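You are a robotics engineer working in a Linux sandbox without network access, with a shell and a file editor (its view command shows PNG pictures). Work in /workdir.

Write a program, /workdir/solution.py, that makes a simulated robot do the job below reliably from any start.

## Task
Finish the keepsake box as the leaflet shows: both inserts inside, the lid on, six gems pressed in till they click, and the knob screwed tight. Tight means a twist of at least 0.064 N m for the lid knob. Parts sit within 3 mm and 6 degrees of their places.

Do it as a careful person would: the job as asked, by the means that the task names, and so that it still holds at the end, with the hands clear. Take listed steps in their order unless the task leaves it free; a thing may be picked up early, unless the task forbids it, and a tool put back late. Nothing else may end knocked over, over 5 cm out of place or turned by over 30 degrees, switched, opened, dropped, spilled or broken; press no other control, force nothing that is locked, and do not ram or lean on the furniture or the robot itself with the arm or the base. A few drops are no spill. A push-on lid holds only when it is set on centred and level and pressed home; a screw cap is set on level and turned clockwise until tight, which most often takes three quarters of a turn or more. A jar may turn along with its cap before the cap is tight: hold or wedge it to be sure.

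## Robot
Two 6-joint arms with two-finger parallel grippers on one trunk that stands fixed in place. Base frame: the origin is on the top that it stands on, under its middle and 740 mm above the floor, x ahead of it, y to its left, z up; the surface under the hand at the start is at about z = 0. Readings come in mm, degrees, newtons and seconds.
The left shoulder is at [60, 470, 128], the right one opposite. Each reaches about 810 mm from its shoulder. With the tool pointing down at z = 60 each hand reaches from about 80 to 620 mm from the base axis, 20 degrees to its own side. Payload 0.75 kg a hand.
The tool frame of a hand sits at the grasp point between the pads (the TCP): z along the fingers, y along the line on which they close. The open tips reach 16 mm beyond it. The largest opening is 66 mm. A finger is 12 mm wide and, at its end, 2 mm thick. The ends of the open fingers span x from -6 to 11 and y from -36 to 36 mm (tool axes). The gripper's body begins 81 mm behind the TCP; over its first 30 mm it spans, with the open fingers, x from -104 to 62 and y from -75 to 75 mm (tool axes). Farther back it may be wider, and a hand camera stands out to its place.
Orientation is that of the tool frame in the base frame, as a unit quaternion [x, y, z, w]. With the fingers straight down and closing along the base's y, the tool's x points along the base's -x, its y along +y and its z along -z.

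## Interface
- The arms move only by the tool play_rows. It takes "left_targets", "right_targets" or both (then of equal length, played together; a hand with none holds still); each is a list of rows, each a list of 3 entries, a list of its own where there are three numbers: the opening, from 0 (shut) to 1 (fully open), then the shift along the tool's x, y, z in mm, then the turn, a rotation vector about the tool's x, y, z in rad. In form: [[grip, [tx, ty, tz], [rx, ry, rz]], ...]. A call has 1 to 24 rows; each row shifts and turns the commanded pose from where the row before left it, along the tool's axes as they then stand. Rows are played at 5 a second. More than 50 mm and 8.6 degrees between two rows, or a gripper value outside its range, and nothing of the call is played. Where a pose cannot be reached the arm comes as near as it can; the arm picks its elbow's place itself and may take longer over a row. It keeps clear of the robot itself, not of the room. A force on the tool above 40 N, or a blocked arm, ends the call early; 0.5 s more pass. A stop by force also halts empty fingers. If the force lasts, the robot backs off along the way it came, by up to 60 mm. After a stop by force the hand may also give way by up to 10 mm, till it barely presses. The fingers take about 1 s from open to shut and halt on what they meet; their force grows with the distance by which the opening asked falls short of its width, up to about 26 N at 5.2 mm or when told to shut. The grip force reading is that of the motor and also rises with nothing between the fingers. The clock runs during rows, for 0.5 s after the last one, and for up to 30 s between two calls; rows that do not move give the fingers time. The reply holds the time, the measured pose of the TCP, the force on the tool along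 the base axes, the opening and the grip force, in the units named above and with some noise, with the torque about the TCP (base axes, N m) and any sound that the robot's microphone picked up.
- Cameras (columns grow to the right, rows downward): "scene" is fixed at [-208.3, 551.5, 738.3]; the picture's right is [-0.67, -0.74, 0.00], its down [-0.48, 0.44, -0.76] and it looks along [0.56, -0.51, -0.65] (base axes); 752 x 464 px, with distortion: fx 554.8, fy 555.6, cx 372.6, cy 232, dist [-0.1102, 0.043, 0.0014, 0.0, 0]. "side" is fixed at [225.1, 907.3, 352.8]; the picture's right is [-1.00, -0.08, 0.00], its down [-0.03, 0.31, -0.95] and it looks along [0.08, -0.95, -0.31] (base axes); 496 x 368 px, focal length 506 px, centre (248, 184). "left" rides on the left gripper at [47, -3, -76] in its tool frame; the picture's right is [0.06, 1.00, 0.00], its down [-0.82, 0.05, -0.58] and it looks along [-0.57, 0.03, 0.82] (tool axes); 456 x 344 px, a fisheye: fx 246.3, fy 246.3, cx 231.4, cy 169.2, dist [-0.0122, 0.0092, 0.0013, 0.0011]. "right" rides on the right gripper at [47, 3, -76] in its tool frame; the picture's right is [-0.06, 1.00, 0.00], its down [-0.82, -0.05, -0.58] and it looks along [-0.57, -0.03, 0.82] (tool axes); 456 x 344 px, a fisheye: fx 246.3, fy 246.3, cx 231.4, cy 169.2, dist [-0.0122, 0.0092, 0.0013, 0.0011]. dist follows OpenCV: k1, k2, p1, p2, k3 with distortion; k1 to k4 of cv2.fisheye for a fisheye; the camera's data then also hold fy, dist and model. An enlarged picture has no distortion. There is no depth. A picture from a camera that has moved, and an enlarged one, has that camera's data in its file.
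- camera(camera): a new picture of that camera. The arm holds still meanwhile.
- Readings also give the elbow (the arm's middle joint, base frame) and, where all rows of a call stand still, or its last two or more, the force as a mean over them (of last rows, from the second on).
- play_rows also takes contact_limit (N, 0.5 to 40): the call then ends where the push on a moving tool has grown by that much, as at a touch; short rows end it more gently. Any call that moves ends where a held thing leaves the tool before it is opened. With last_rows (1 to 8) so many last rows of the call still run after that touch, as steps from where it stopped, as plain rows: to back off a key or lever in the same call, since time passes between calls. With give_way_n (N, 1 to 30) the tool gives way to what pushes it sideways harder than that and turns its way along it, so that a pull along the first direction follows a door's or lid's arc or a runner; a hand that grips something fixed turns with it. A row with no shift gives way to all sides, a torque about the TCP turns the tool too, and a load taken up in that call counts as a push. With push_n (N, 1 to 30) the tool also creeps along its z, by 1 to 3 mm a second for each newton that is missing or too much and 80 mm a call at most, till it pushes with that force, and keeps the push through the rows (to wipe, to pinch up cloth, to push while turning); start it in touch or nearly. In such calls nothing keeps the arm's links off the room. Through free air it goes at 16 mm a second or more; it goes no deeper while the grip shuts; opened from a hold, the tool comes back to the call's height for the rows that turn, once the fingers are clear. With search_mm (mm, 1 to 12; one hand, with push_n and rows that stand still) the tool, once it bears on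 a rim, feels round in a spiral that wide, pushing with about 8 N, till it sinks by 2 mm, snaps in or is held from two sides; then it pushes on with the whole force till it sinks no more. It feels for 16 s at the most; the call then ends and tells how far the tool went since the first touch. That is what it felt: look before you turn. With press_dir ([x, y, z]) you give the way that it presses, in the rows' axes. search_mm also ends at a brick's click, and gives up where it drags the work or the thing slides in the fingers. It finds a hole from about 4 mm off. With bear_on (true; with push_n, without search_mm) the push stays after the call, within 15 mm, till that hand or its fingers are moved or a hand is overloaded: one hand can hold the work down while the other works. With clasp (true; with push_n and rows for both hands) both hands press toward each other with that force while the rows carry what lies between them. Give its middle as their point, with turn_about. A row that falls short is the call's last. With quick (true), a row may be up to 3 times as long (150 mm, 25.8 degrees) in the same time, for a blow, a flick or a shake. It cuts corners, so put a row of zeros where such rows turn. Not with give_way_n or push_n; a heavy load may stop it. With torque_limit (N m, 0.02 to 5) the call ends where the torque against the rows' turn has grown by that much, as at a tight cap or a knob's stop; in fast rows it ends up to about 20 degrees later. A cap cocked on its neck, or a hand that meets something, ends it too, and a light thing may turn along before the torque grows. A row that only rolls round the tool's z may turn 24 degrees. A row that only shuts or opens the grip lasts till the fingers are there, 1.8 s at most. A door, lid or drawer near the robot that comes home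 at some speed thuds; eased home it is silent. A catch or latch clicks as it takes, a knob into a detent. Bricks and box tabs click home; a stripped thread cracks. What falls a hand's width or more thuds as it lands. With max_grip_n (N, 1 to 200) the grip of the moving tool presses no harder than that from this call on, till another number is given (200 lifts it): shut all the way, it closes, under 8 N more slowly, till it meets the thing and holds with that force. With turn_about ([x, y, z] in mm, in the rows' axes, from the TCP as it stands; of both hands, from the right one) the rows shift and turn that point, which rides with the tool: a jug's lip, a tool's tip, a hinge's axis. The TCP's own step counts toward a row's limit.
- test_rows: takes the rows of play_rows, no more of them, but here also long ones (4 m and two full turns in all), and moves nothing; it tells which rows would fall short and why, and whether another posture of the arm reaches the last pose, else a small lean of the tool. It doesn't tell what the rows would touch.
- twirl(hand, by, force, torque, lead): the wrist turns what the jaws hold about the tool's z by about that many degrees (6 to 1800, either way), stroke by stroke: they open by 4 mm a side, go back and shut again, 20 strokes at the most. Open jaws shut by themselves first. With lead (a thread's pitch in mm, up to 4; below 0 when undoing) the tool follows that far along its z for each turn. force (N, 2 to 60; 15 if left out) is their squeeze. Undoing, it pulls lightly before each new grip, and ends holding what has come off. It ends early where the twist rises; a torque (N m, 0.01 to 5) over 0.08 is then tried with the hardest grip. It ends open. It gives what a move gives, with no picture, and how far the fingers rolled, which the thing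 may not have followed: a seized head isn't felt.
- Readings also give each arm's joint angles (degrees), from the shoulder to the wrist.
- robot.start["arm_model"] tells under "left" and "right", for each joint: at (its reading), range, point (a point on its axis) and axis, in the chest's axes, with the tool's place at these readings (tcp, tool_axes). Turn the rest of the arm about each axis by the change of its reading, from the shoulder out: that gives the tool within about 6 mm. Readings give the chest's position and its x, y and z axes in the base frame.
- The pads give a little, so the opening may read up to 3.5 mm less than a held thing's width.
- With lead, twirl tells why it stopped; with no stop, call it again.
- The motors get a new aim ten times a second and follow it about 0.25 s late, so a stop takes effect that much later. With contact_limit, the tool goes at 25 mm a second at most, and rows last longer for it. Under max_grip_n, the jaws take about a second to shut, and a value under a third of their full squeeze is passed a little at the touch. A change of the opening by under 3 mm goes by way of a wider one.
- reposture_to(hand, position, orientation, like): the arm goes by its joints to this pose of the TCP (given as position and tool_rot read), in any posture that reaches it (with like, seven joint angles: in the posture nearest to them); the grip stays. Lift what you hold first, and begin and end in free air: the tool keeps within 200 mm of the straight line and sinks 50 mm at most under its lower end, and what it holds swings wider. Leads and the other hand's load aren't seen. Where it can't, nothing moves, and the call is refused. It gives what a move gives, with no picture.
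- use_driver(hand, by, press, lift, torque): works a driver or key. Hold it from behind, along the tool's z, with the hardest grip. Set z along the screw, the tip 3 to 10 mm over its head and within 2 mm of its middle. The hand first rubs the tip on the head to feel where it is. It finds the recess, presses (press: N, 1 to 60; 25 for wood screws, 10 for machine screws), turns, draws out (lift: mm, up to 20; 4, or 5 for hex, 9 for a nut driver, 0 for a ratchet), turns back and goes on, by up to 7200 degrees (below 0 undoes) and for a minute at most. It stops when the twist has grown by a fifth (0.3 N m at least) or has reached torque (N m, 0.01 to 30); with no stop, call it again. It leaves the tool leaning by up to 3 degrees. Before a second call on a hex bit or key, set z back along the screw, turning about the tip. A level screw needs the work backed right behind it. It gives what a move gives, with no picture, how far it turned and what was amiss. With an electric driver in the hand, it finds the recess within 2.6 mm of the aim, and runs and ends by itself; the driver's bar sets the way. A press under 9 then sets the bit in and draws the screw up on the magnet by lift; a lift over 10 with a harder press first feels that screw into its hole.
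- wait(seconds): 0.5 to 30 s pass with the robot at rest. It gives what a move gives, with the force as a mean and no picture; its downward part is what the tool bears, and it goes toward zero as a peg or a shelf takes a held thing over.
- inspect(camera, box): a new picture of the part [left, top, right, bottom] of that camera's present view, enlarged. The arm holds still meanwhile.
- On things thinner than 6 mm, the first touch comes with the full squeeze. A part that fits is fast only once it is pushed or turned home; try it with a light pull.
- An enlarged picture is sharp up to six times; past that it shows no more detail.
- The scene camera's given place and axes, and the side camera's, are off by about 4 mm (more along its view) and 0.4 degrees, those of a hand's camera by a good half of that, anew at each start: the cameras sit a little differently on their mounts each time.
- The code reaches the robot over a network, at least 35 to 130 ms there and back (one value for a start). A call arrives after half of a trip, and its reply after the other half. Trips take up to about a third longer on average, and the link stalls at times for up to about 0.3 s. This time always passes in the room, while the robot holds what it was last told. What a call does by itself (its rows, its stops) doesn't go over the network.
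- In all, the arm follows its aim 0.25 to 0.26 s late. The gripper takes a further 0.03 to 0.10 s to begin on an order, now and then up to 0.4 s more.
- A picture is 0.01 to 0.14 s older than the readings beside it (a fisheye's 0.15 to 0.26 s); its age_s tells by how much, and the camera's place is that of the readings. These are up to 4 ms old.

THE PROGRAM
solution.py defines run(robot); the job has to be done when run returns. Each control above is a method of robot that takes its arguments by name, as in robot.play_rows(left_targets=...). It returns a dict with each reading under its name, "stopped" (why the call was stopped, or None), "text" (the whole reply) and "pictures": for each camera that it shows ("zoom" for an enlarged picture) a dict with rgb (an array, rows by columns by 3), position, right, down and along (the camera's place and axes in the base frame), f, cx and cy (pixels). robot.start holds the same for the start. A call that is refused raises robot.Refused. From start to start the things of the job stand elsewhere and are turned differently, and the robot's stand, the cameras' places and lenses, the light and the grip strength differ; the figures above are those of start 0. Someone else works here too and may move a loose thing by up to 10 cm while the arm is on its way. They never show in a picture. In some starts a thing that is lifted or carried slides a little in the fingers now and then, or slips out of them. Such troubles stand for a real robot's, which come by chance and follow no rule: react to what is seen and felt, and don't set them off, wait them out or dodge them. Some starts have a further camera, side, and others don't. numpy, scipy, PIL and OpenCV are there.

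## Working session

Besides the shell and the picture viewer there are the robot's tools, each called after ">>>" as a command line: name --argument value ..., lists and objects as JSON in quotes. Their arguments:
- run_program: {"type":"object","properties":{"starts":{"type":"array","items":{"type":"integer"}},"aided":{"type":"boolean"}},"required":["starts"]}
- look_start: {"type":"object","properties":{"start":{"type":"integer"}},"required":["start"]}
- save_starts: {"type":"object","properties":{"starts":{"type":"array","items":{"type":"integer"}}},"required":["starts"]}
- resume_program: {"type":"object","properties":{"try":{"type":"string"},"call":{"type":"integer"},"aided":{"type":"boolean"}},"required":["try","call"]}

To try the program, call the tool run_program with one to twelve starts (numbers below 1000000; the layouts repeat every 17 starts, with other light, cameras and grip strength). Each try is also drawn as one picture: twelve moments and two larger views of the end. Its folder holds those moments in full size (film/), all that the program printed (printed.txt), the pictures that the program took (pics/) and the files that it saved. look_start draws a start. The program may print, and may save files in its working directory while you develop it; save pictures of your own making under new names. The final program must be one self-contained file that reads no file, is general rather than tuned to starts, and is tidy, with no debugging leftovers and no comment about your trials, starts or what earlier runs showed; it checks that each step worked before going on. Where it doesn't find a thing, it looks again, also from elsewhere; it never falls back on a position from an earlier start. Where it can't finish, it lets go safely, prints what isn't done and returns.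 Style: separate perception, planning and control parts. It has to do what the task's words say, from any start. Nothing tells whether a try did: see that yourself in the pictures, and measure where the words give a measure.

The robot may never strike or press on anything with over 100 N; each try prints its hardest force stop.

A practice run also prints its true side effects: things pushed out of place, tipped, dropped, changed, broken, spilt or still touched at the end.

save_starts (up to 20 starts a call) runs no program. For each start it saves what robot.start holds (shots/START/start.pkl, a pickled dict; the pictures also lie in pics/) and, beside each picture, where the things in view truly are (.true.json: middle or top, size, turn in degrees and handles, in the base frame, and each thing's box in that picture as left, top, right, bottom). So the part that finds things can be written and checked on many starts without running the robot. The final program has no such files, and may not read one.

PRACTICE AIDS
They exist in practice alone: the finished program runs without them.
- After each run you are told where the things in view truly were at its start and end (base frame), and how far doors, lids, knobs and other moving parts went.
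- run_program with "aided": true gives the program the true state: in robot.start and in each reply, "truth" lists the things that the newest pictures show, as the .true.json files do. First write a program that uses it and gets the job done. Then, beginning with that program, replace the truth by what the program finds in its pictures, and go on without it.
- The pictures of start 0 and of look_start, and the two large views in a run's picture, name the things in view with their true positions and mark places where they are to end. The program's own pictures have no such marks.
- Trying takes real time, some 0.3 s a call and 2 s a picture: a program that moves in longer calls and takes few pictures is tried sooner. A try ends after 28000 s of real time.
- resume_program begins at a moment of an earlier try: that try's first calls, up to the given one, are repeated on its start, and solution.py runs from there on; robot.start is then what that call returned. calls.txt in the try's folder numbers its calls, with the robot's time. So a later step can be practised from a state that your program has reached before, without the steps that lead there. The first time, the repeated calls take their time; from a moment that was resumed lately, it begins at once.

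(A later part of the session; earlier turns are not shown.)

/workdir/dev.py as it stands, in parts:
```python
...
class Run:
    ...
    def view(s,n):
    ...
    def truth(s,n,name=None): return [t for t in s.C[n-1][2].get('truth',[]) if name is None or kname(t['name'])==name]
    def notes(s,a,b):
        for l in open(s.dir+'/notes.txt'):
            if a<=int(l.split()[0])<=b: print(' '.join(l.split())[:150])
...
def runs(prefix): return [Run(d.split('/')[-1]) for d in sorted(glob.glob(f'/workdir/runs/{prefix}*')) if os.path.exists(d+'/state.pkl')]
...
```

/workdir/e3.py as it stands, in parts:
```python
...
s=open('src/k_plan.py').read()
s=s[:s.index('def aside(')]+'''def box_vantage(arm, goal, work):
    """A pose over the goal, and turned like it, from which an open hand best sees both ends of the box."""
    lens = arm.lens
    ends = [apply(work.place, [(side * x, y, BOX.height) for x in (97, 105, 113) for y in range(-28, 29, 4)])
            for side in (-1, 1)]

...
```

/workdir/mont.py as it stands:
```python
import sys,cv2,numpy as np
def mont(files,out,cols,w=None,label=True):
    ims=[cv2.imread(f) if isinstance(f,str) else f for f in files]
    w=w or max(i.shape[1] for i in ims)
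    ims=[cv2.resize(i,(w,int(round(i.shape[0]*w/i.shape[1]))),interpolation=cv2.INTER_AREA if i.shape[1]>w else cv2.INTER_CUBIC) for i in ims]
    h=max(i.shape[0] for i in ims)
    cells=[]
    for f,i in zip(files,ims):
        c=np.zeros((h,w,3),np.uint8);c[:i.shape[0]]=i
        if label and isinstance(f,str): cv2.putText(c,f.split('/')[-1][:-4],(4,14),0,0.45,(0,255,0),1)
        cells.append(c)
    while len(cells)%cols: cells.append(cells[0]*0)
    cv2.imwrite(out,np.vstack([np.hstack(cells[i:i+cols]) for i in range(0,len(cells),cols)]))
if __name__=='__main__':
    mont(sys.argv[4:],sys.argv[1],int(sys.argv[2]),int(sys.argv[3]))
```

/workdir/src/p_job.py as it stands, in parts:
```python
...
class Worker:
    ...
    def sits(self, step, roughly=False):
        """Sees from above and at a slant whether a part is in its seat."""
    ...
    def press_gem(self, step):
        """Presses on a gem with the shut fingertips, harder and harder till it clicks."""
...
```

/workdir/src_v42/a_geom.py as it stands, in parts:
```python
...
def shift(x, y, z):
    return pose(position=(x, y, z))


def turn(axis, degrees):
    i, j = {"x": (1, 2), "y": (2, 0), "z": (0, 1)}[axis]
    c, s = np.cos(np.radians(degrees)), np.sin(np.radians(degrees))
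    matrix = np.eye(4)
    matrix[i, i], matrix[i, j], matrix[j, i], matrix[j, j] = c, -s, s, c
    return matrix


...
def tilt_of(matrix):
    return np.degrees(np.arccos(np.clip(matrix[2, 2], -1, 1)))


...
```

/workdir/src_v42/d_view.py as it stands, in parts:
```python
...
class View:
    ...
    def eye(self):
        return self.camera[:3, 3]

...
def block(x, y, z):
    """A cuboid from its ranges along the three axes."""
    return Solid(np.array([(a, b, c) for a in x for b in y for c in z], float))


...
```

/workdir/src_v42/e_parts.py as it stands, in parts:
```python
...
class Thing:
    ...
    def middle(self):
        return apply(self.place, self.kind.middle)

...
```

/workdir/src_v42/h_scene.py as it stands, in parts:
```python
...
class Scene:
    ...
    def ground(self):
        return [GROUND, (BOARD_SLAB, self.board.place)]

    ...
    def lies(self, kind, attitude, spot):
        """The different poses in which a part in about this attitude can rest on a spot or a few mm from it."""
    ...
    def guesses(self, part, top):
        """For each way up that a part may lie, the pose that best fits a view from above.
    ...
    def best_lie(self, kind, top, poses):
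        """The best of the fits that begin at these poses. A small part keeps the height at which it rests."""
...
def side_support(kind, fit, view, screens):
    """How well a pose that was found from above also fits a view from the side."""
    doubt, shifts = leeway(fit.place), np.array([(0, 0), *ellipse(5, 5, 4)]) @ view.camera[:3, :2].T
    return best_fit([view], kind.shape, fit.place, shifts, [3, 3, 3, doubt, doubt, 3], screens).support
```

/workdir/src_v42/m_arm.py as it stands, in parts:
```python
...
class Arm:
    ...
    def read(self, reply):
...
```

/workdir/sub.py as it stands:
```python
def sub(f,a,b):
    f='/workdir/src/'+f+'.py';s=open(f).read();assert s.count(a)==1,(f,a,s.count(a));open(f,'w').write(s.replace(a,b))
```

View /workdir/v/a.png

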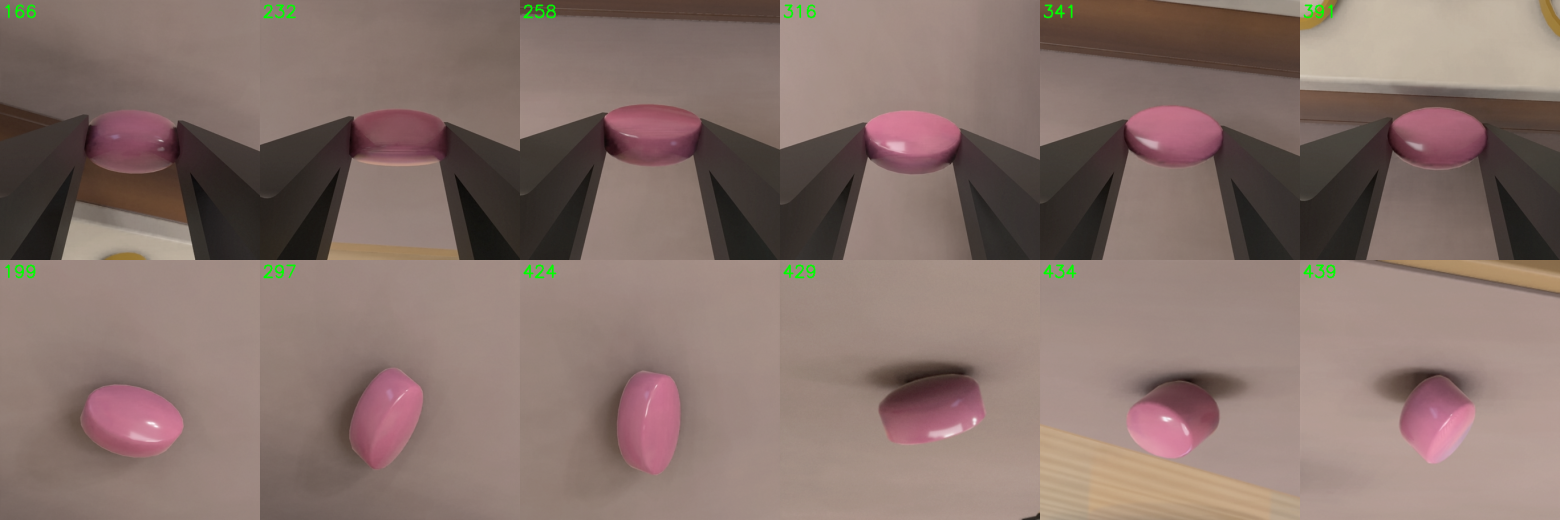

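```bash
cd /workdir && export OMP_NUM_THREADS=1 && python3 - <<'E'
from sub import sub
sub('h_scene','''        return [self.best_lie(kind, top, [place for attitude in group for place in
                                          self.lies(kind, attitude, rough[:3, 3] - bulge * attitude[:3, 2])])
                for group in attitudes]
''','''        groups = [[place for attitude in group
                   for place in self.lies(kind, attitude, rough[:3, 3] - bulge * attitude[:3, 2])] for group in attitudes]
        if kind.period == 180:
            groups.append([place @ shift(*kind.middle) @ ONTO_SHOULDER @ shift(*-kind.middle) for place in groups[-1]])
        return [self.best_lie(kind, top, group) for group in groups]
''')
sub('h_scene','''GROUND = block(''','''ONTO_SHOULDER = turn("x", 43)  # an oval gem can rest so far rolled on from its side, on the edge of its crown
GROUND = block(''')
sub('p_job','''ATTEMPTS = 7
''','''ATTEMPTS = 12
''')
sub('p_job','''    """Does one step, or sees to it again; after a setback it looks round and tries anew. Tells whether it is done."""
    scene, clicks = worker.scene, worker.clicks
''','''    """Does one step, or sees to it again; after a setback it looks round and tries anew. Tells whether it is done.

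    A gem that has twice been pressed without a click is taken out and set in anew.
    """
    scene, clicks, presses = worker.scene, worker.clicks, 0
''')
sub('p_job','''            if not ((attempt or again) and worker.sits(step)):
                again = False
''','''            if not ((attempt or again) and presses < 2 and worker.sits(step)):
                again, presses = False, 0
''')
sub('p_job','''                worker.press_gem(step)
''','''                worker.press_gem(step)
                presses += 1
''')
E
awk '/PLAN the earring/{f=1} /PLAN the lid/{f=0} f' runs/043_start194/notes.txt | grep -v "poised\|route\|found\|side" | tr -s ' ' | cut -c1-175
cat > t128.py <<'E'
from dev import *
for r in runs(sys.argv[1]):
    L=[l.split() for l in open(r.dir+'/notes.txt')];ns=sorted(r.S);out=[]
    for i,w in enumerate(L):
        if w[1:3]!=['examine','oval']: continue
        n=int(w[0]);end=[x for x in L[i:] if x[1] in('lies','SETBACK')][0]
        if end[1]!='lies': continue
        sides=[k for k in ns if n<k<=int(end[0])];sc=r.scene(n);top=r.view(n)
        at=top.eye+top.camera[:3,2]*(top.eye[2]-14)/-top.camera[2,2]
        part=min((t for t in sc.loose if t.kind.name=='oval gem'),key=lambda t:np.linalg.norm((t.middle-at)[:2]))
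        T=r.truth(n,'oval gem')
        if not T: continue
        t=min(T,key=lambda t:np.linalg.norm(np.array(t['centre'])[:2]-part.middle[:2]))
        screens=sc.screens(part)+sc.ground()[1:];fits=sc.guesses(part,top);s=np.array([f.support for f in fits]);s[0]+=.03;used=0
        for k in sides:
            if np.diff(np.sort(s))[-1]>=(0.15 if used else 0.3): break
            v=r.view(k);s+=[side_support(part.kind,f,v,screens) for f in fits];used+=1
        got=tilt_of(fits[np.argmax(s)].place);m=np.diff(np.sort(s))[-1]
        if abs(got-t['tilt'])>15 or t['tilt'] not in(0,30) or m<(0.15 if used else .3): print(r.name,n,'true',t['tilt'],'got',round(got),'BAD'*int(abs(got-t['tilt'])>15),s,used,len(sides),flush=True)
        out.append(m)
    print(r.name,len(out),flush=True) if 0 else None
E
(timeout 400 python3 t128.py 043 > o1.txt 2>&1 &) ; timeout 400 python3 t128.py 035 > o2.txt 2>&1; while pgrep -f "python3 t128" >/dev/null; do sleep 3; done; cat o1.txt o2.txt
```

```text
72 PLAN the earring insert right 0 12 True 11.89 [321.1 34.5 13.75] 0.12
75 fit box 0.81 0.76 220 [-0.56 3.91 1.36 0.05 0.17 0.45]
78 fit earring insert 0.82 0.76 282 [-0.83 0.01 0.38 -0.66 -0.18 0.06]
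80 fit earring insert 0.76 0.70 566 [-0.16 0.2 0.16 0.34 0.04 -0.02]
85 lowered [ 0.17 0.89 0.3 0.3 -0.03 -0.31]
86 gripped 44.60 46.00
88 fit earring insert 0.79 0.70 264 [-0.36 0.31 0.44 -0.27 -0.3 0.2 ]
88 hold [ 0.93 -0.19 -0.08 0.66 0.23 -0.42] 44.60
93 fit earring insert 0.88 0.83 264 [-0.1 -0.03 -0.05 -0.17 -0.25 -0.17]
93 hold [ 0.89 -0.29 -0.03 0.38 0.06 -0.31] 44.60
93 fit box 0.76 0.69 245 [-0.17 0.17 0.37 0.25 0.1 0.08]
101 entry [-0.16 -0.98 -0.28 0.02 0.13 -0.07]
102 sunk [ 0.32 -0.4 -1.97 -0.48 0.3 -0.08]
103 slid [-1.45 1.14 1.72 0.26 0.03 -0.19]
104 slid [-1.44 0.85 1.83 0.42 0. -0.04]
105 slid [-1.71 -0.73 1.62 0.02 0.09 0.05]
106 slid [-1.21 -0.72 1.96 0.11 0.14 0.23]
112 down [ 1.26 -0.38 1.75 -0.61 0.22 0.3 ]
121 tie [0.48 0.5 ] [ -4.07 -11.75 -0.48] [ -1.48 -14.34 -0.16]
121 seated earring insert [0.41] 0.49999997
121 SEATED? the earring insert False [315.0, 29.0, 47.0] 11 90.00
121 SETBACK the earring insert the earring insert isn't in its seat
145 work 0.54 0.48 [316.7 74.4 8.05] -89.88
150 tie [0.5 0.51] [-0.44 4.28 2.88] [-1.71 5.28 0.77]
150 seated earring insert [0.36] 0.5
150 SEATED? the earring insert False [315.0, 29.0, 47.0] 11 90.00
154 examine earring insert left [0.62] [0.27]
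154 lies [315.59 23.17 65.27] 0.27 89.62
154 PLAN the earring insert left 180 0 False 14.76 [412.21 64.57 8. ] 0.00
156 fit earring insert 0.53 0.45 278 [ 4.18 -0.31 -1.8 -0.28 0.02 -0.06]
158 fit earring insert 0.42 0.26 558 [ 0.15 -0.48 -0.94 0.14 0.1 0.1 ]
161 lowered [-1.72 2.32 -2.16 0.39 0.2 -0.37]
162 gripped 0.00 46.00
163 SETBACK the earring insert the fingers missed the earring insert
185 work 0.82 0.79 [323.08 72.04 8.43] 92.80
190 tie [0.76 0.86] [-1.27 1.21 1.66] [0.17 1.46 2.01]
190 seated earring insert [0.73] 7.095991e-23
190 SEATED? the earring insert True [322.0, 28.0, 25.0] 0 93.00
192 examine lid left [0.88] [0.73]
192 lies [357.39 365.57 16.72] 0.73 102.30
Traceback (most recent call last):
  File "/workdir/t128.py", line 14, in <module>
    screens=sc.screens(part)+sc.ground()[1:];fits=sc.guesses(part,top);s=np.array([f.support for f in fits]);s[0]+=.03;used=0
                                                  ~~~~~~~~~~^^^^^^^^^^
  File "/workdir/src/h_scene.py", line 251, in guesses
    raise Setback(f"the {kind.name} isn't where it was")
dev.Setback: the oval gem isn't where it was
```

```bash
cd /workdir && cat t128.py && wc -l src/*.py && diff <(cat src_v42/*.py) <(cat src/*.py)
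```

```text
from dev import *
for r in runs(sys.argv[1]):
    L=[l.split() for l in open(r.dir+'/notes.txt')];ns=sorted(r.S);out=[]
    for i,w in enumerate(L):
        if w[1:3]!=['examine','oval']: continue
        n=int(w[0]);end=[x for x in L[i:] if x[1] in('lies','SETBACK')][0]
        if end[1]!='lies': continue
        sides=[k for k in ns if n<k<=int(end[0])];sc=r.scene(n);top=r.view(n)
        at=top.eye+top.camera[:3,2]*(top.eye[2]-14)/-top.camera[2,2]
        part=min((t for t in sc.loose if t.kind.name=='oval gem'),key=lambda t:np.linalg.norm((t.middle-at)[:2]))
        T=r.truth(n,'oval gem')
        if not T: continue
        t=min(T,key=lambda t:np.linalg.norm(np.array(t['centre'])[:2]-part.middle[:2]))
        screens=sc.screens(part)+sc.ground()[1:];fits=sc.guesses(part,top);s=np.array([f.support for f in fits]);s[0]+=.03;used=0
        for k in sides:
            if np.diff(np.sort(s))[-1]>=(0.15 if used else 0.3): break
            v=r.view(k);s+=[side_support(part.kind,f,v,screens) for f in fits];used+=1
        got=tilt_of(fits[np.argmax(s)].place);m=np.diff(np.sort(s))[-1]
        if abs(got-t['tilt'])>15 or t['tilt'] not in(0,30) or m<(0.15 if used else .3): print(r.name,n,'true',t['tilt'],'got',round(got),'BAD'*int(abs(got-t['tilt'])>15),s,used,len(sides),flush=True)
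        out.append(m)
    print(r.name,len(out),flush=True) if 0 else None
    74 src/a_geom.py
    92 src/b_kin.py
   247 src/d_view.py
   282 src/e_parts.py
    71 src/f_calib.py
   128 src/g_find.py
   303 src/h_scene.py
   393 src/k_plan.py
   236 src/m_arm.py
   403 src/p_job.py
  2229 total
912a913
> ONTO_SHOULDER = turn("x", 43)  # an oval gem can rest so far rolled on from its side, on the edge of its crown
1154,1156c1155,1159
<         return [self.best_lie(kind, top, [place for attitude in group for place in
<                                           self.lies(kind, attitude, rough[:3, 3] - bulge * attitude[:3, 2])])
<                 for group in attitudes]
---
>         groups = [[place for attitude in group
>                    for place in self.lies(kind, attitude, rough[:3, 3] - bulge * attitude[:3, 2])] for group in attitudes]
>         if kind.period == 180:
>             groups.append([place @ shift(*kind.middle) @ ONTO_SHOULDER @ shift(*-kind.middle) for place in groups[-1]])
>         return [self.best_lie(kind, top, group) for group in groups]
1830a1834,1835
> # A gem's near wall mirrors the ground, so its outline lies this much too far from the hand's camera
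> GLOSS = {"oval gem": 0.8, "square gem": 0.4, "round gem": 0.8}
1942c1947
<         load.hold = inverse(load.part.place) @ arm.tool
---
>         load.hold = inverse(load.part.place) @ arm.tool @ shift(-GLOSS.get(load.part.kind.name, 0), 0, 0)
2045c2050,2053
<         """Adds a view past the load to the others and updates the work's pose from them."""
---
>         """Adds a view past the load to the others and updates the work's pose from them.
> 
>         How high a small load hangs is known only from the arm, so its seat is put at the height that the arm expects.
>         """
2050a2059,2060
>         if part.kind.small:
>             work.place = view.slid(work.place @ seat, BOARD_TOP + LID_SEAT[2, 3] + LID_TOP) @ inverse(seat)
2164c2174
< ATTEMPTS = 7
---
> ATTEMPTS = 12
2168,2169c2178,2182
<     """Does one step, or sees to it again; after a setback it looks round and tries anew. Tells whether it is done."""
<     scene, clicks = worker.scene, worker.clicks
---
>     """Does one step, or sees to it again; after a setback it looks round and tries anew. Tells whether it is done.
> 
>     A gem that has twice been pressed without a click is taken out and set in anew.
>     """
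>     scene, clicks, presses = worker.scene, worker.clicks, 0
2177,2178c2190,2191
<             if not ((attempt or again) and worker.sits(step)):
<                 again = False
---
>             if not ((attempt or again) and presses < 2 and worker.sits(step)):
>                 again, presses = False, 0
2183a2197
>                 presses += 1
```

```bash
cd /workdir && export OMP_NUM_THREADS=1 && python3 - <<'E'
s=open('t128.py').read()
s=s.replace("        screens=sc.screens(part)+sc.ground()[1:];fits=sc.guesses(part,top);s=np.array([f.support for f in fits]);s[0]+=.03;used=0\n",
"""        screens=sc.screens(part)+sc.ground()[1:]
        try: fits=sc.guesses(part,top)
        except Setback as e: print(r.name,n,'setback',e);continue
        s=np.array([f.support for f in fits]);s[0]+=.03;used=0
""")
open('t128.py','w').write(s)
E
(time timeout 500 python3 t128.py 043) > o1.txt 2>&1 &
(time timeout 500 python3 t128.py 035) > o2.txt 2>&1 ; wait; cat o1.txt o2.txt; sed -n 95,215p src/h_scene.py
```

```text
043_start188 150 setback the oval gem isn't where it was
043_start203 199 true 133 got 133  [0.47 0.64 0.33 0.97] 0 3
043_start203 243 true 133 got 135  [0.78 0.72 1.05 1.56] 1 1
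043_start203 297 true 133 got 136  [0.46 0.46 0.41 0.95] 0 1
043_start203 326 true 180 got 180  [1.5  1.75 0.96 1.08] 1 1
043_start203 375 true 180 got 180  [0.91 1.26 0.55 0.86] 1 1
043_start203 424 true 133 got 132  [0.47 0.49 0.46 0.97] 0 3
043_start203 566 true 180 got 0 BAD [0.99 0.59 0.69] 0 0
043_start203 589 true 180 got 180  [1.83 2.22 1.04 1.72] 2 2
043_start203 624 true 90 got 91  [0.36 0.3  0.95 0.55] 0 0
043_start426 156 setback the oval gem isn't where it was

real	0m53.387s
user	0m42.688s
sys	0m1.410s

real	0m57.607s
user	0m48.065s
sys	0m1.485s
        if self.work is None:
            return ROBOT_BODY
        walls = [(wall, shift(*self.board.place[:2, 3], 0)) for wall in WALLS]
        things = [thing.screen for thing in [self.leaflet, *self.loose] if thing is not but]
        return ROBOT_BODY + walls + self.work_screens() + things

    def ground(self):
        return [GROUND, (BOARD_SLAB, self.board.place)]

    def level_work(self):
        """Drops what earlier looks made of the work's height and tilt; it stands on the board."""
        foot = BOARD_TOP + self.closed * LID_SEAT[2, 3]
        self.work.place = shift(*self.work.place[:2, 3], foot) @ turn("z", yaw_of(self.work.place))

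    def add(self, step):
        seat = self.work.place @ step.seat
        self.fitted.append(step)
        self.loose = [thing for thing in self.loose if np.linalg.norm((thing.place - seat)[:2, 3]) > 12]
        if step.kind.name == "lid":
            self.work = Thing(step.kind, seat)

    def rims(self):
        """What stands up from the work, and may hide some of a part that is in it or on it."""
        solids = [bezel.solids[0] for bezel in LID.fittings] if self.closed else BOX.walls
        return [(solid, self.work.place) for solid in solids] + self.fitted_screens()

    def over_work(self, place):
        return (np.abs(apply(inverse(self.work.place), place[:3, 3])[:2]) < self.work.kind.high[:2] + 3).all()

    def seated(self, step, views, roughly):
        """Whether the views show a part in its seat, rather than absent or (unless roughly will do) caught on the rim."""
        work, kind = self.work, step.kind
        if kind.name == "lid":
            return self.lid_seated(views)
        cover = [(kind.hull, work.place @ step.seat)] * kind.small + self.fitted_screens()
        if not tie(views, work, FAR_LOOK, cover):
            raise Setback(f"the {work.kind.name} isn't where it was")
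        seat, rims = work.place @ step.seat, self.rims()
        body = kind.middle + kind.size * np.mgrid[-3:4, -3:4, 1:2].reshape(3, -1).T / 12
        present = coloured(views, kind.hue, apply(seat, body)) > 0.4
        if roughly or not present:
            return present
        caught = [place for place in self.lies(kind, pose(seat[:3, :3]), seat[:3, 3])
                  if kind.small and place[2, 3] > seat[2, 3] + step.entry / 4 and tilt_of(place) < 30]
        supports = [fit_outline(views, kind.shape, place, [2, 2, 2, 2, 2, 1.5], rims).support for place in [seat] + caught]
        note("seated", kind.name, np.array(supports), coloured(views, kind.hue, apply(seat, BARE_WALL)))
        if kind.small:
            return supports[0] > max(0.5, max(supports) - 0.17)
        return supports[0] > kind.least_clear - 0.23 and coloured(views, kind.hue, apply(seat, BARE_WALL)) < 0.12

    def lid_seated(self, views):
        """Whether the views show the lid level, with the box right under it."""
        box = self.work
        lid = Thing(KINDS["lid"], box.place @ LID_SEAT)
        if not tie(views, lid, [4, 4, 3, 2, 2, 1], []):
            return False
        box.place = lid.place @ inverse(LID_SEAT)
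        fit = fit_long(views, BOX, box.place, [2, 2, 3, 0.5, 0.5, 0.5], [(LID.solids[0], lid.place)])
        note("seated lid", fit.support, fit.count, d6(fit.place, box.place), tilt_of(lid.place))
        return fit.support > 0.45 and np.linalg.norm((fit.place - box.place)[:3, 3]) < 2.3 and tilt_of(lid.place) < 4.5

    def take_in(self, views):
        """Finds everything in a survey's views. The first survey also calibrates the arms and their cameras."""
        first = self.work is None
        if first:
            calibrate_colours(views)
            self.board = Thing(KINDS["board"], self.likeliest(Chart(views), "board", BOARD_TOP))
            for millimetres, degrees in ((20, 3), (10, 2)):
                calibrate_joints(views, [self.board], millimetres, degrees)
            calibrate_colours(views, self.board)
        chart = Chart(views)
        self.leaflet = Thing(KINDS["leaflet"], self.likeliest(chart, "leaflet", 0, np.arange(-126, -53, 2)))
        chart.ignore([self.leaflet.screen])
        self.find_work(chart)
        if first:
            for millimetres, degrees in ((6, 1.5), (3, 1)):
                calibrate_joints(views, [self.board, self.work], millimetres, degrees)
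        self.find_loose(chart)

    @staticmethod
    def likeliest(chart, name, foot, yaws=None):
        found = chart.search(KINDS[name], foot, 1, yaws)
        if not found or found[0][0] < 0.15:
            raise Setback(f"the {name} isn't in sight")
        return found[0][1]

    def find_work(self, chart):
        """Finds the box, or its lid; a box that a loose lid hides is taken to be under that."""
        top = BOARD_TOP + LID_SEAT[2, 3]
        kind, foot = (KINDS["lid"], top) if self.closed else (KINDS["box"], BOARD_TOP)
        guesses = [place for _, place in chart.search(kind, foot, 3)]
        if self.work:
            self.level_work()
            guesses.append(self.work.place)
            lids = [] if self.closed else chart.search(KINDS["lid"], top, 1)
            if any(score > 0.3 and self.over_work(place) for score, place in lids):
                return
        fit = max((sighted(kind, chart.views, guess, self.fitted_screens()) for guess in guesses),
                  key=lambda fit: fit.support + fit.weakest, default=Fit(None))
        if fit.support < 0.4:
            raise Setback(f"the {kind.name} isn't in sight")
        note("work", fit.support, fit.weakest, fit.place[:3, 3], yaw_of(fit.place))
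        before = -90 if self.work is None else yaw_of(self.work.place)
        yaw = before + wrapped(yaw_of(fit.place) - before, 180)
        self.work = Thing(kind, shift(*fit.place[:2, 3], foot) @ turn("z", yaw))

    def find_loose(self, chart):
        """Finds the large things and then the small ones: on the table and, if that is their turn, on the work."""
        self.loose = []
        for small in (False, True):
            wanted = {KINDS[name]: count - sum(step.kind.name == name for step in self.fitted)
                      for name, count in STOCK.items() if KINDS[name].small == small}
            others, found = [self.leaflet.screen] + [thing.screen for thing in self.loose], []
            levels = [(BOARD_TOP / 2, self.work_screens())]
            levels += [(self.work.place[2, 3] + (LID_TOP if small else 28), self.fitted_screens())] * (small == self.closed)
            for foot, screens in levels:
                chart.ignore(others + screens)
                found += [(score, Thing(kind, place)) for kind, count in wanted.items() if count
                          for score, place in chart.search(kind, foot, count + 2)
                          if score > 0.3 and self.over_work(place) == (foot > BOARD_TOP)]
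            for score, thing in sorted(found, key=lambda find: -find[0] / self.doubt(find[1])):
```

```bash
cd /workdir && sed -n 1,94p src/h_scene.py; sed -n 215,303p src/h_scene.py
```

```text
# ======================================================================================
# Perception: what is where, and how a loose part lies
# ======================================================================================

STOCK = {"lid": 1, "ring insert": 1, "earring insert": 1, "oval gem": 2, "square gem": 2, "round gem": 2, "knob": 1,
         "spare yellow gem": 1, "spare red gem": 1}
LID_SEAT = shift(0, 0, BOX.height - LID_PLUG)
ROBOT_BODY = [(stack((ellipse(radius, radius, 8), 0), (ellipse(radius, radius, 8), height)), shift(x, y, 0))
              for radius, height, x, y in ((115, 25, 60, 470), (70, 170, 60, 470), (115, 25, 60, -470),
                                           (70, 170, 60, -470), (55, 80, 0, 0), (40, 600, 0, 0))]
# Walls may stand at the edges of the table, which lie so far from the middle of the board
WALLS = [block(x, y, (0, 900))
         for x, y in (((365, 450), (-790, 790)), ((-500, 450), (-790, -700)), ((-500, 450), (700, 790)))]
# Points in the box's long walls, in a seated insert's frame, which only an insert that stands proud covers
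BARE_WALL = np.array([(x, y, 29.0) for x in range(-45, 46, 3) for y in (-26.5, 26.5)])
FAR_LOOK, NEAR_LOOK = [4, 4, 2, 0.5, 0.5, 1], [1.5, 1.5, 1.5, 0.5, 0.5, 0.5]
ONTO_SHOULDER = turn("x", 43)  # an oval gem can rest so far rolled on from its side, on the edge of its crown
GROUND = block((-900, 900), (-900, 900), (-50, 0)), np.eye(4)


class Setback(Exception):
    """A step didn't work out; things are looked for anew and it is tried again."""


def sighted(kind, views, guess, screens):
    """The best fit of a large thing that lies level, in the few views that show it best."""
    rim, middle = kind.rim(guess @ shift(0, 0, kind.high[2] - 5)), apply(guess, kind.middle)
    views = sorted(views, key=lambda view: -view.sees(rim, screens).mean() ** 2 * view.scale(middle))[:4]
    fits = [fit_outline([view], kind.shape, guess, [7, 7, 1, 0.2, 0.2, 3], screens) for view in views]
    return max(fits, key=lambda fit: fit.support + fit.weakest)


def tie(views, thing, spread, screens):
    """Puts a thing where the first view shows it and makes all cameras agree with that; tells whether all show it."""
    fits = [fit_long([view], thing.shape, thing.place, spread, screens) for view in views]
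    note("tie", np.array([fit.support for fit in fits]), *[d6(fit.place, thing.place)[:3] for fit in fits])
    if min((fit.support for fit in fits), default=0) < thing.kind.least:
        return False
    thing.place = fits[0].place
    for view, fit in zip(views, fits):
        view.camera = thing.place @ inverse(fit.place) @ view.camera
    return True


class Relief:
    """The heights, round a spot, of all that a part may come to rest on: level things given as (tops, pose)."""

    CELL = 0.5

    def __init__(self, things, spot, radius):
        self.corner, count = spot[:2] - radius, int(2 * radius / self.CELL)
        self.heights = np.zeros((count, count), np.float32)
        for tops, place in things:
            for corners, top in tops:
                cells = (apply(place, np.c_[corners, np.zeros(len(corners))])[:, :2] - self.corner) / self.CELL
                outline = cv2.convexHull(np.rint(8 * cells[:, ::-1]).astype(np.int32))
                cv2.fillConvexPoly(self.heights, outline, float(place[2, 3] + top), shift=3)

    def rest(self, kind, attitude, spot):
        """The pose, leaning out of the attitude as need be, in which a part's middle is lowest over a spot."""
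        lean = np.zeros(2)
        for step in np.radians([9, 3, 1, 0.33]):
            leans = lean + step * np.mgrid[-3:4, -3:4].reshape(2, -1).T
            turns = Rotation.from_rotvec(np.c_[leans, np.zeros(len(leans))]).as_matrix() @ attitude[:3, :3]
            points = kind.skin @ turns.transpose(0, 2, 1)
            cells = np.rint((points[..., :2] + spot - self.corner) / self.CELL).astype(int)
            heights = (self.heights[cells[..., 0], cells[..., 1]] - points[..., 2]).max(axis=1)
            best = np.argmin(heights + np.linalg.norm(leans, axis=1))
            lean = leans[best]
        return pose(turns[best], np.r_[spot, heights[best]]) @ shift(*-kind.middle)


class Scene:
    """The board, the leaflet, the work (the box, or its lid once that is on) and the loose things."""

    def __init__(self):
        self.board = self.leaflet = self.work = None
        self.fitted, self.loose, self.awkward = [], [], []

    @property
    def closed(self):
        return self.work is not None and self.work.kind.name == "lid"

    def work_screens(self):
        box = [(KINDS["box"].hull, self.work.place @ inverse(LID_SEAT))] if self.closed else []
        return [self.work.screen] + box + self.fitted_screens()

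    def fitted_screens(self):
        return [(step.kind.hull, self.work.place @ step.seat) for step in self.fitted if step.kind.small]

    def screens(self, but=None):
        """All that a hand has to keep clear of."""
            for score, thing in sorted(found, key=lambda find: -find[0] / self.doubt(find[1])):
                if wanted[thing.kind] and all(np.linalg.norm((thing.middle - other.middle)[:2]) > 12 for other in self.loose):
                    wanted[thing.kind] -= 1
                    self.loose.append(thing)
                    note("found", thing.kind.name, float(score), thing.place[:3, 3].round())

    def doubt(self, thing):
        """A find counts for less far from the board, and where earlier ones came to nothing."""
        beyond = np.abs(apply(inverse(self.board.place), thing.middle)[:2]) - BOARD_HALF
        return 1 + (max(beyond.max(), 0) / 150) ** 2 + self.mishaps(thing) / 2

    def mishaps(self, thing):
        """How often a part could not be made out, or taken, about where this one lies."""
        return sum(kind is thing.kind and np.linalg.norm((spot - thing.middle)[:2]) < 20 for kind, spot in self.awkward)

    def lies(self, kind, attitude, spot):
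        """The different poses in which a part in about this attitude can rest on a spot or a few mm from it."""
        work, poses = self.work, []
        things = [([(BOARD_SLAB.vertices[:, :2], 0)], self.board.place), (work.shape.tops, work.place)]
        things += [(step.kind.shape.tops, work.place @ step.seat) for step in self.fitted if step.kind.small == self.closed]
        relief, levers = Relief(things, spot, np.linalg.norm(kind.size) / 2 + 8), [1, *[kind.size[0] / 2] * 3]
        for offset in [(0, 0), *ellipse(3, 3, 8)]:
            place = relief.rest(kind, attitude, spot[:2] + offset)
            if all(np.linalg.norm(difference(place, other)[2:] * levers) > 2 for other in poses):
                poses.append(place)
        return poses

    def guesses(self, part, top):
        """For each way up that a part may lie, the pose that best fits a view from above.

        Among the bezels, upside down can't be told from upright; that is left till the part has been set on the board.
        """
        kind = part.kind
        found = [place for score, place in Chart([top]).search(kind, part.place[2, 3], 3) if score > 0.25]
        rough = min(found, key=lambda place: np.linalg.norm(place[:2, 3] - part.middle[:2]), default=None)
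        if rough is None or np.linalg.norm(rough[:2, 3] - part.middle[:2]) > 30:
            raise Setback(f"the {kind.name} isn't where it was")
        if not kind.small:
            return [self.large_guess(kind, top, rough)]
        if kind.name != "knob" and coloured([top], kind.hue, apply(rough, np.c_[ellipse(24, 24, 48), [6] * 48])) > 0.22:
            raise Setback(f"what was taken for the {kind.name} is part of something larger")
        yaws = [yaw_of(rough)] if kind.period == 180 else range(0, kind.period, 30)
        ways = [(0, yaws), (180, yaws), (90, [yaws[0], yaws[0] + 180] if kind.period == 180 else range(0, 360, 30))]
        attitudes = [[turn("z", yaw) @ turn("x", roll) for yaw in yaws] for roll, yaws in ways
                     if roll != 180 or not self.over_work(rough)]
        bulge = 0.6 * (kind.pinch - kind.middle[2])
        groups = [[place for attitude in group
                   for place in self.lies(kind, attitude, rough[:3, 3] - bulge * attitude[:3, 2])] for group in attitudes]
        if kind.period == 180:
            groups.append([place @ shift(*kind.middle) @ ONTO_SHOULDER @ shift(*-kind.middle) for place in groups[-1]])
        return [self.best_lie(kind, top, group) for group in groups]

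    def large_guess(self, kind, top, rough):
        """The fit of a large part that rests on what is known or, if that is clearly better, lies propped or tipped."""
        rough = fit_long([top], kind.shape, rough, [7, 4, 5, 2, 2, 4], self.rims()).place
        level, spot = turn("z", yaw_of(rough)), np.r_[rough[:2, 3], BOARD_TOP]
        tilts = [turn("y", np.degrees(rise / kind.size[0])) @ turn("x", roll)
                 for roll in (0, -13, 13, -26, 26) for rise in (0, -16, 16) if roll or rise]
        tilts += [turn("x", roll) for roll in (-45, 45, -90, 90)]
        resting = self.best_lie(kind, top, self.lies(kind, level, rough[:3, 3]))
        propped = max((self.best_lie(kind, top, [kind.laid(level @ tilt, spot)]) for tilt in tilts),
                      key=lambda fit: fit.evidence)
        return propped if propped.evidence > resting.evidence + 0.12 * resting.count else resting

    def best_lie(self, kind, top, poses):
        """The best of the fits that begin at these poses. A small part keeps the height at which it rests."""
        slack, rims = 2.1 + kind.size[0] / 50, self.rims()
        fits = [fit_outline([top], kind.shape, place, [slack, slack, 2, *[leeway(place)] * 2, 12], rims) for place in poses]
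        fit, start = max(zip(fits, poses), key=lambda pair: pair[0].support)
        if kind.small:
            lower = (apply(fit.place, kind.middle) - apply(start, kind.middle))[2]
            fit.place = top.slid(fit.place, fit.place[2, 3] - lower)
        return fit


def leeway(place):
    """Degrees by which a part's tilt is in doubt: few if it lies flat on a face."""
    return 0.7 if abs(wrapped(tilt_of(place), 180)) < 1 else 4.0


def depth_leeway(kind):
    """Millimetres by which a picture may change a part's height. A small part's outline doesn't tell its distance."""
    return 0.03 if kind.small else 1.8


def side_support(kind, fit, view, screens):
    """How well a pose that was found from above also fits a view from the side."""
    doubt, shifts = leeway(fit.place), np.array([(0, 0), *ellipse(5, 5, 4)]) @ view.camera[:3, :2].T
    return best_fit([view], kind.shape, fit.place, shifts, [3, 3, 3, doubt, doubt, 3], screens).support
```

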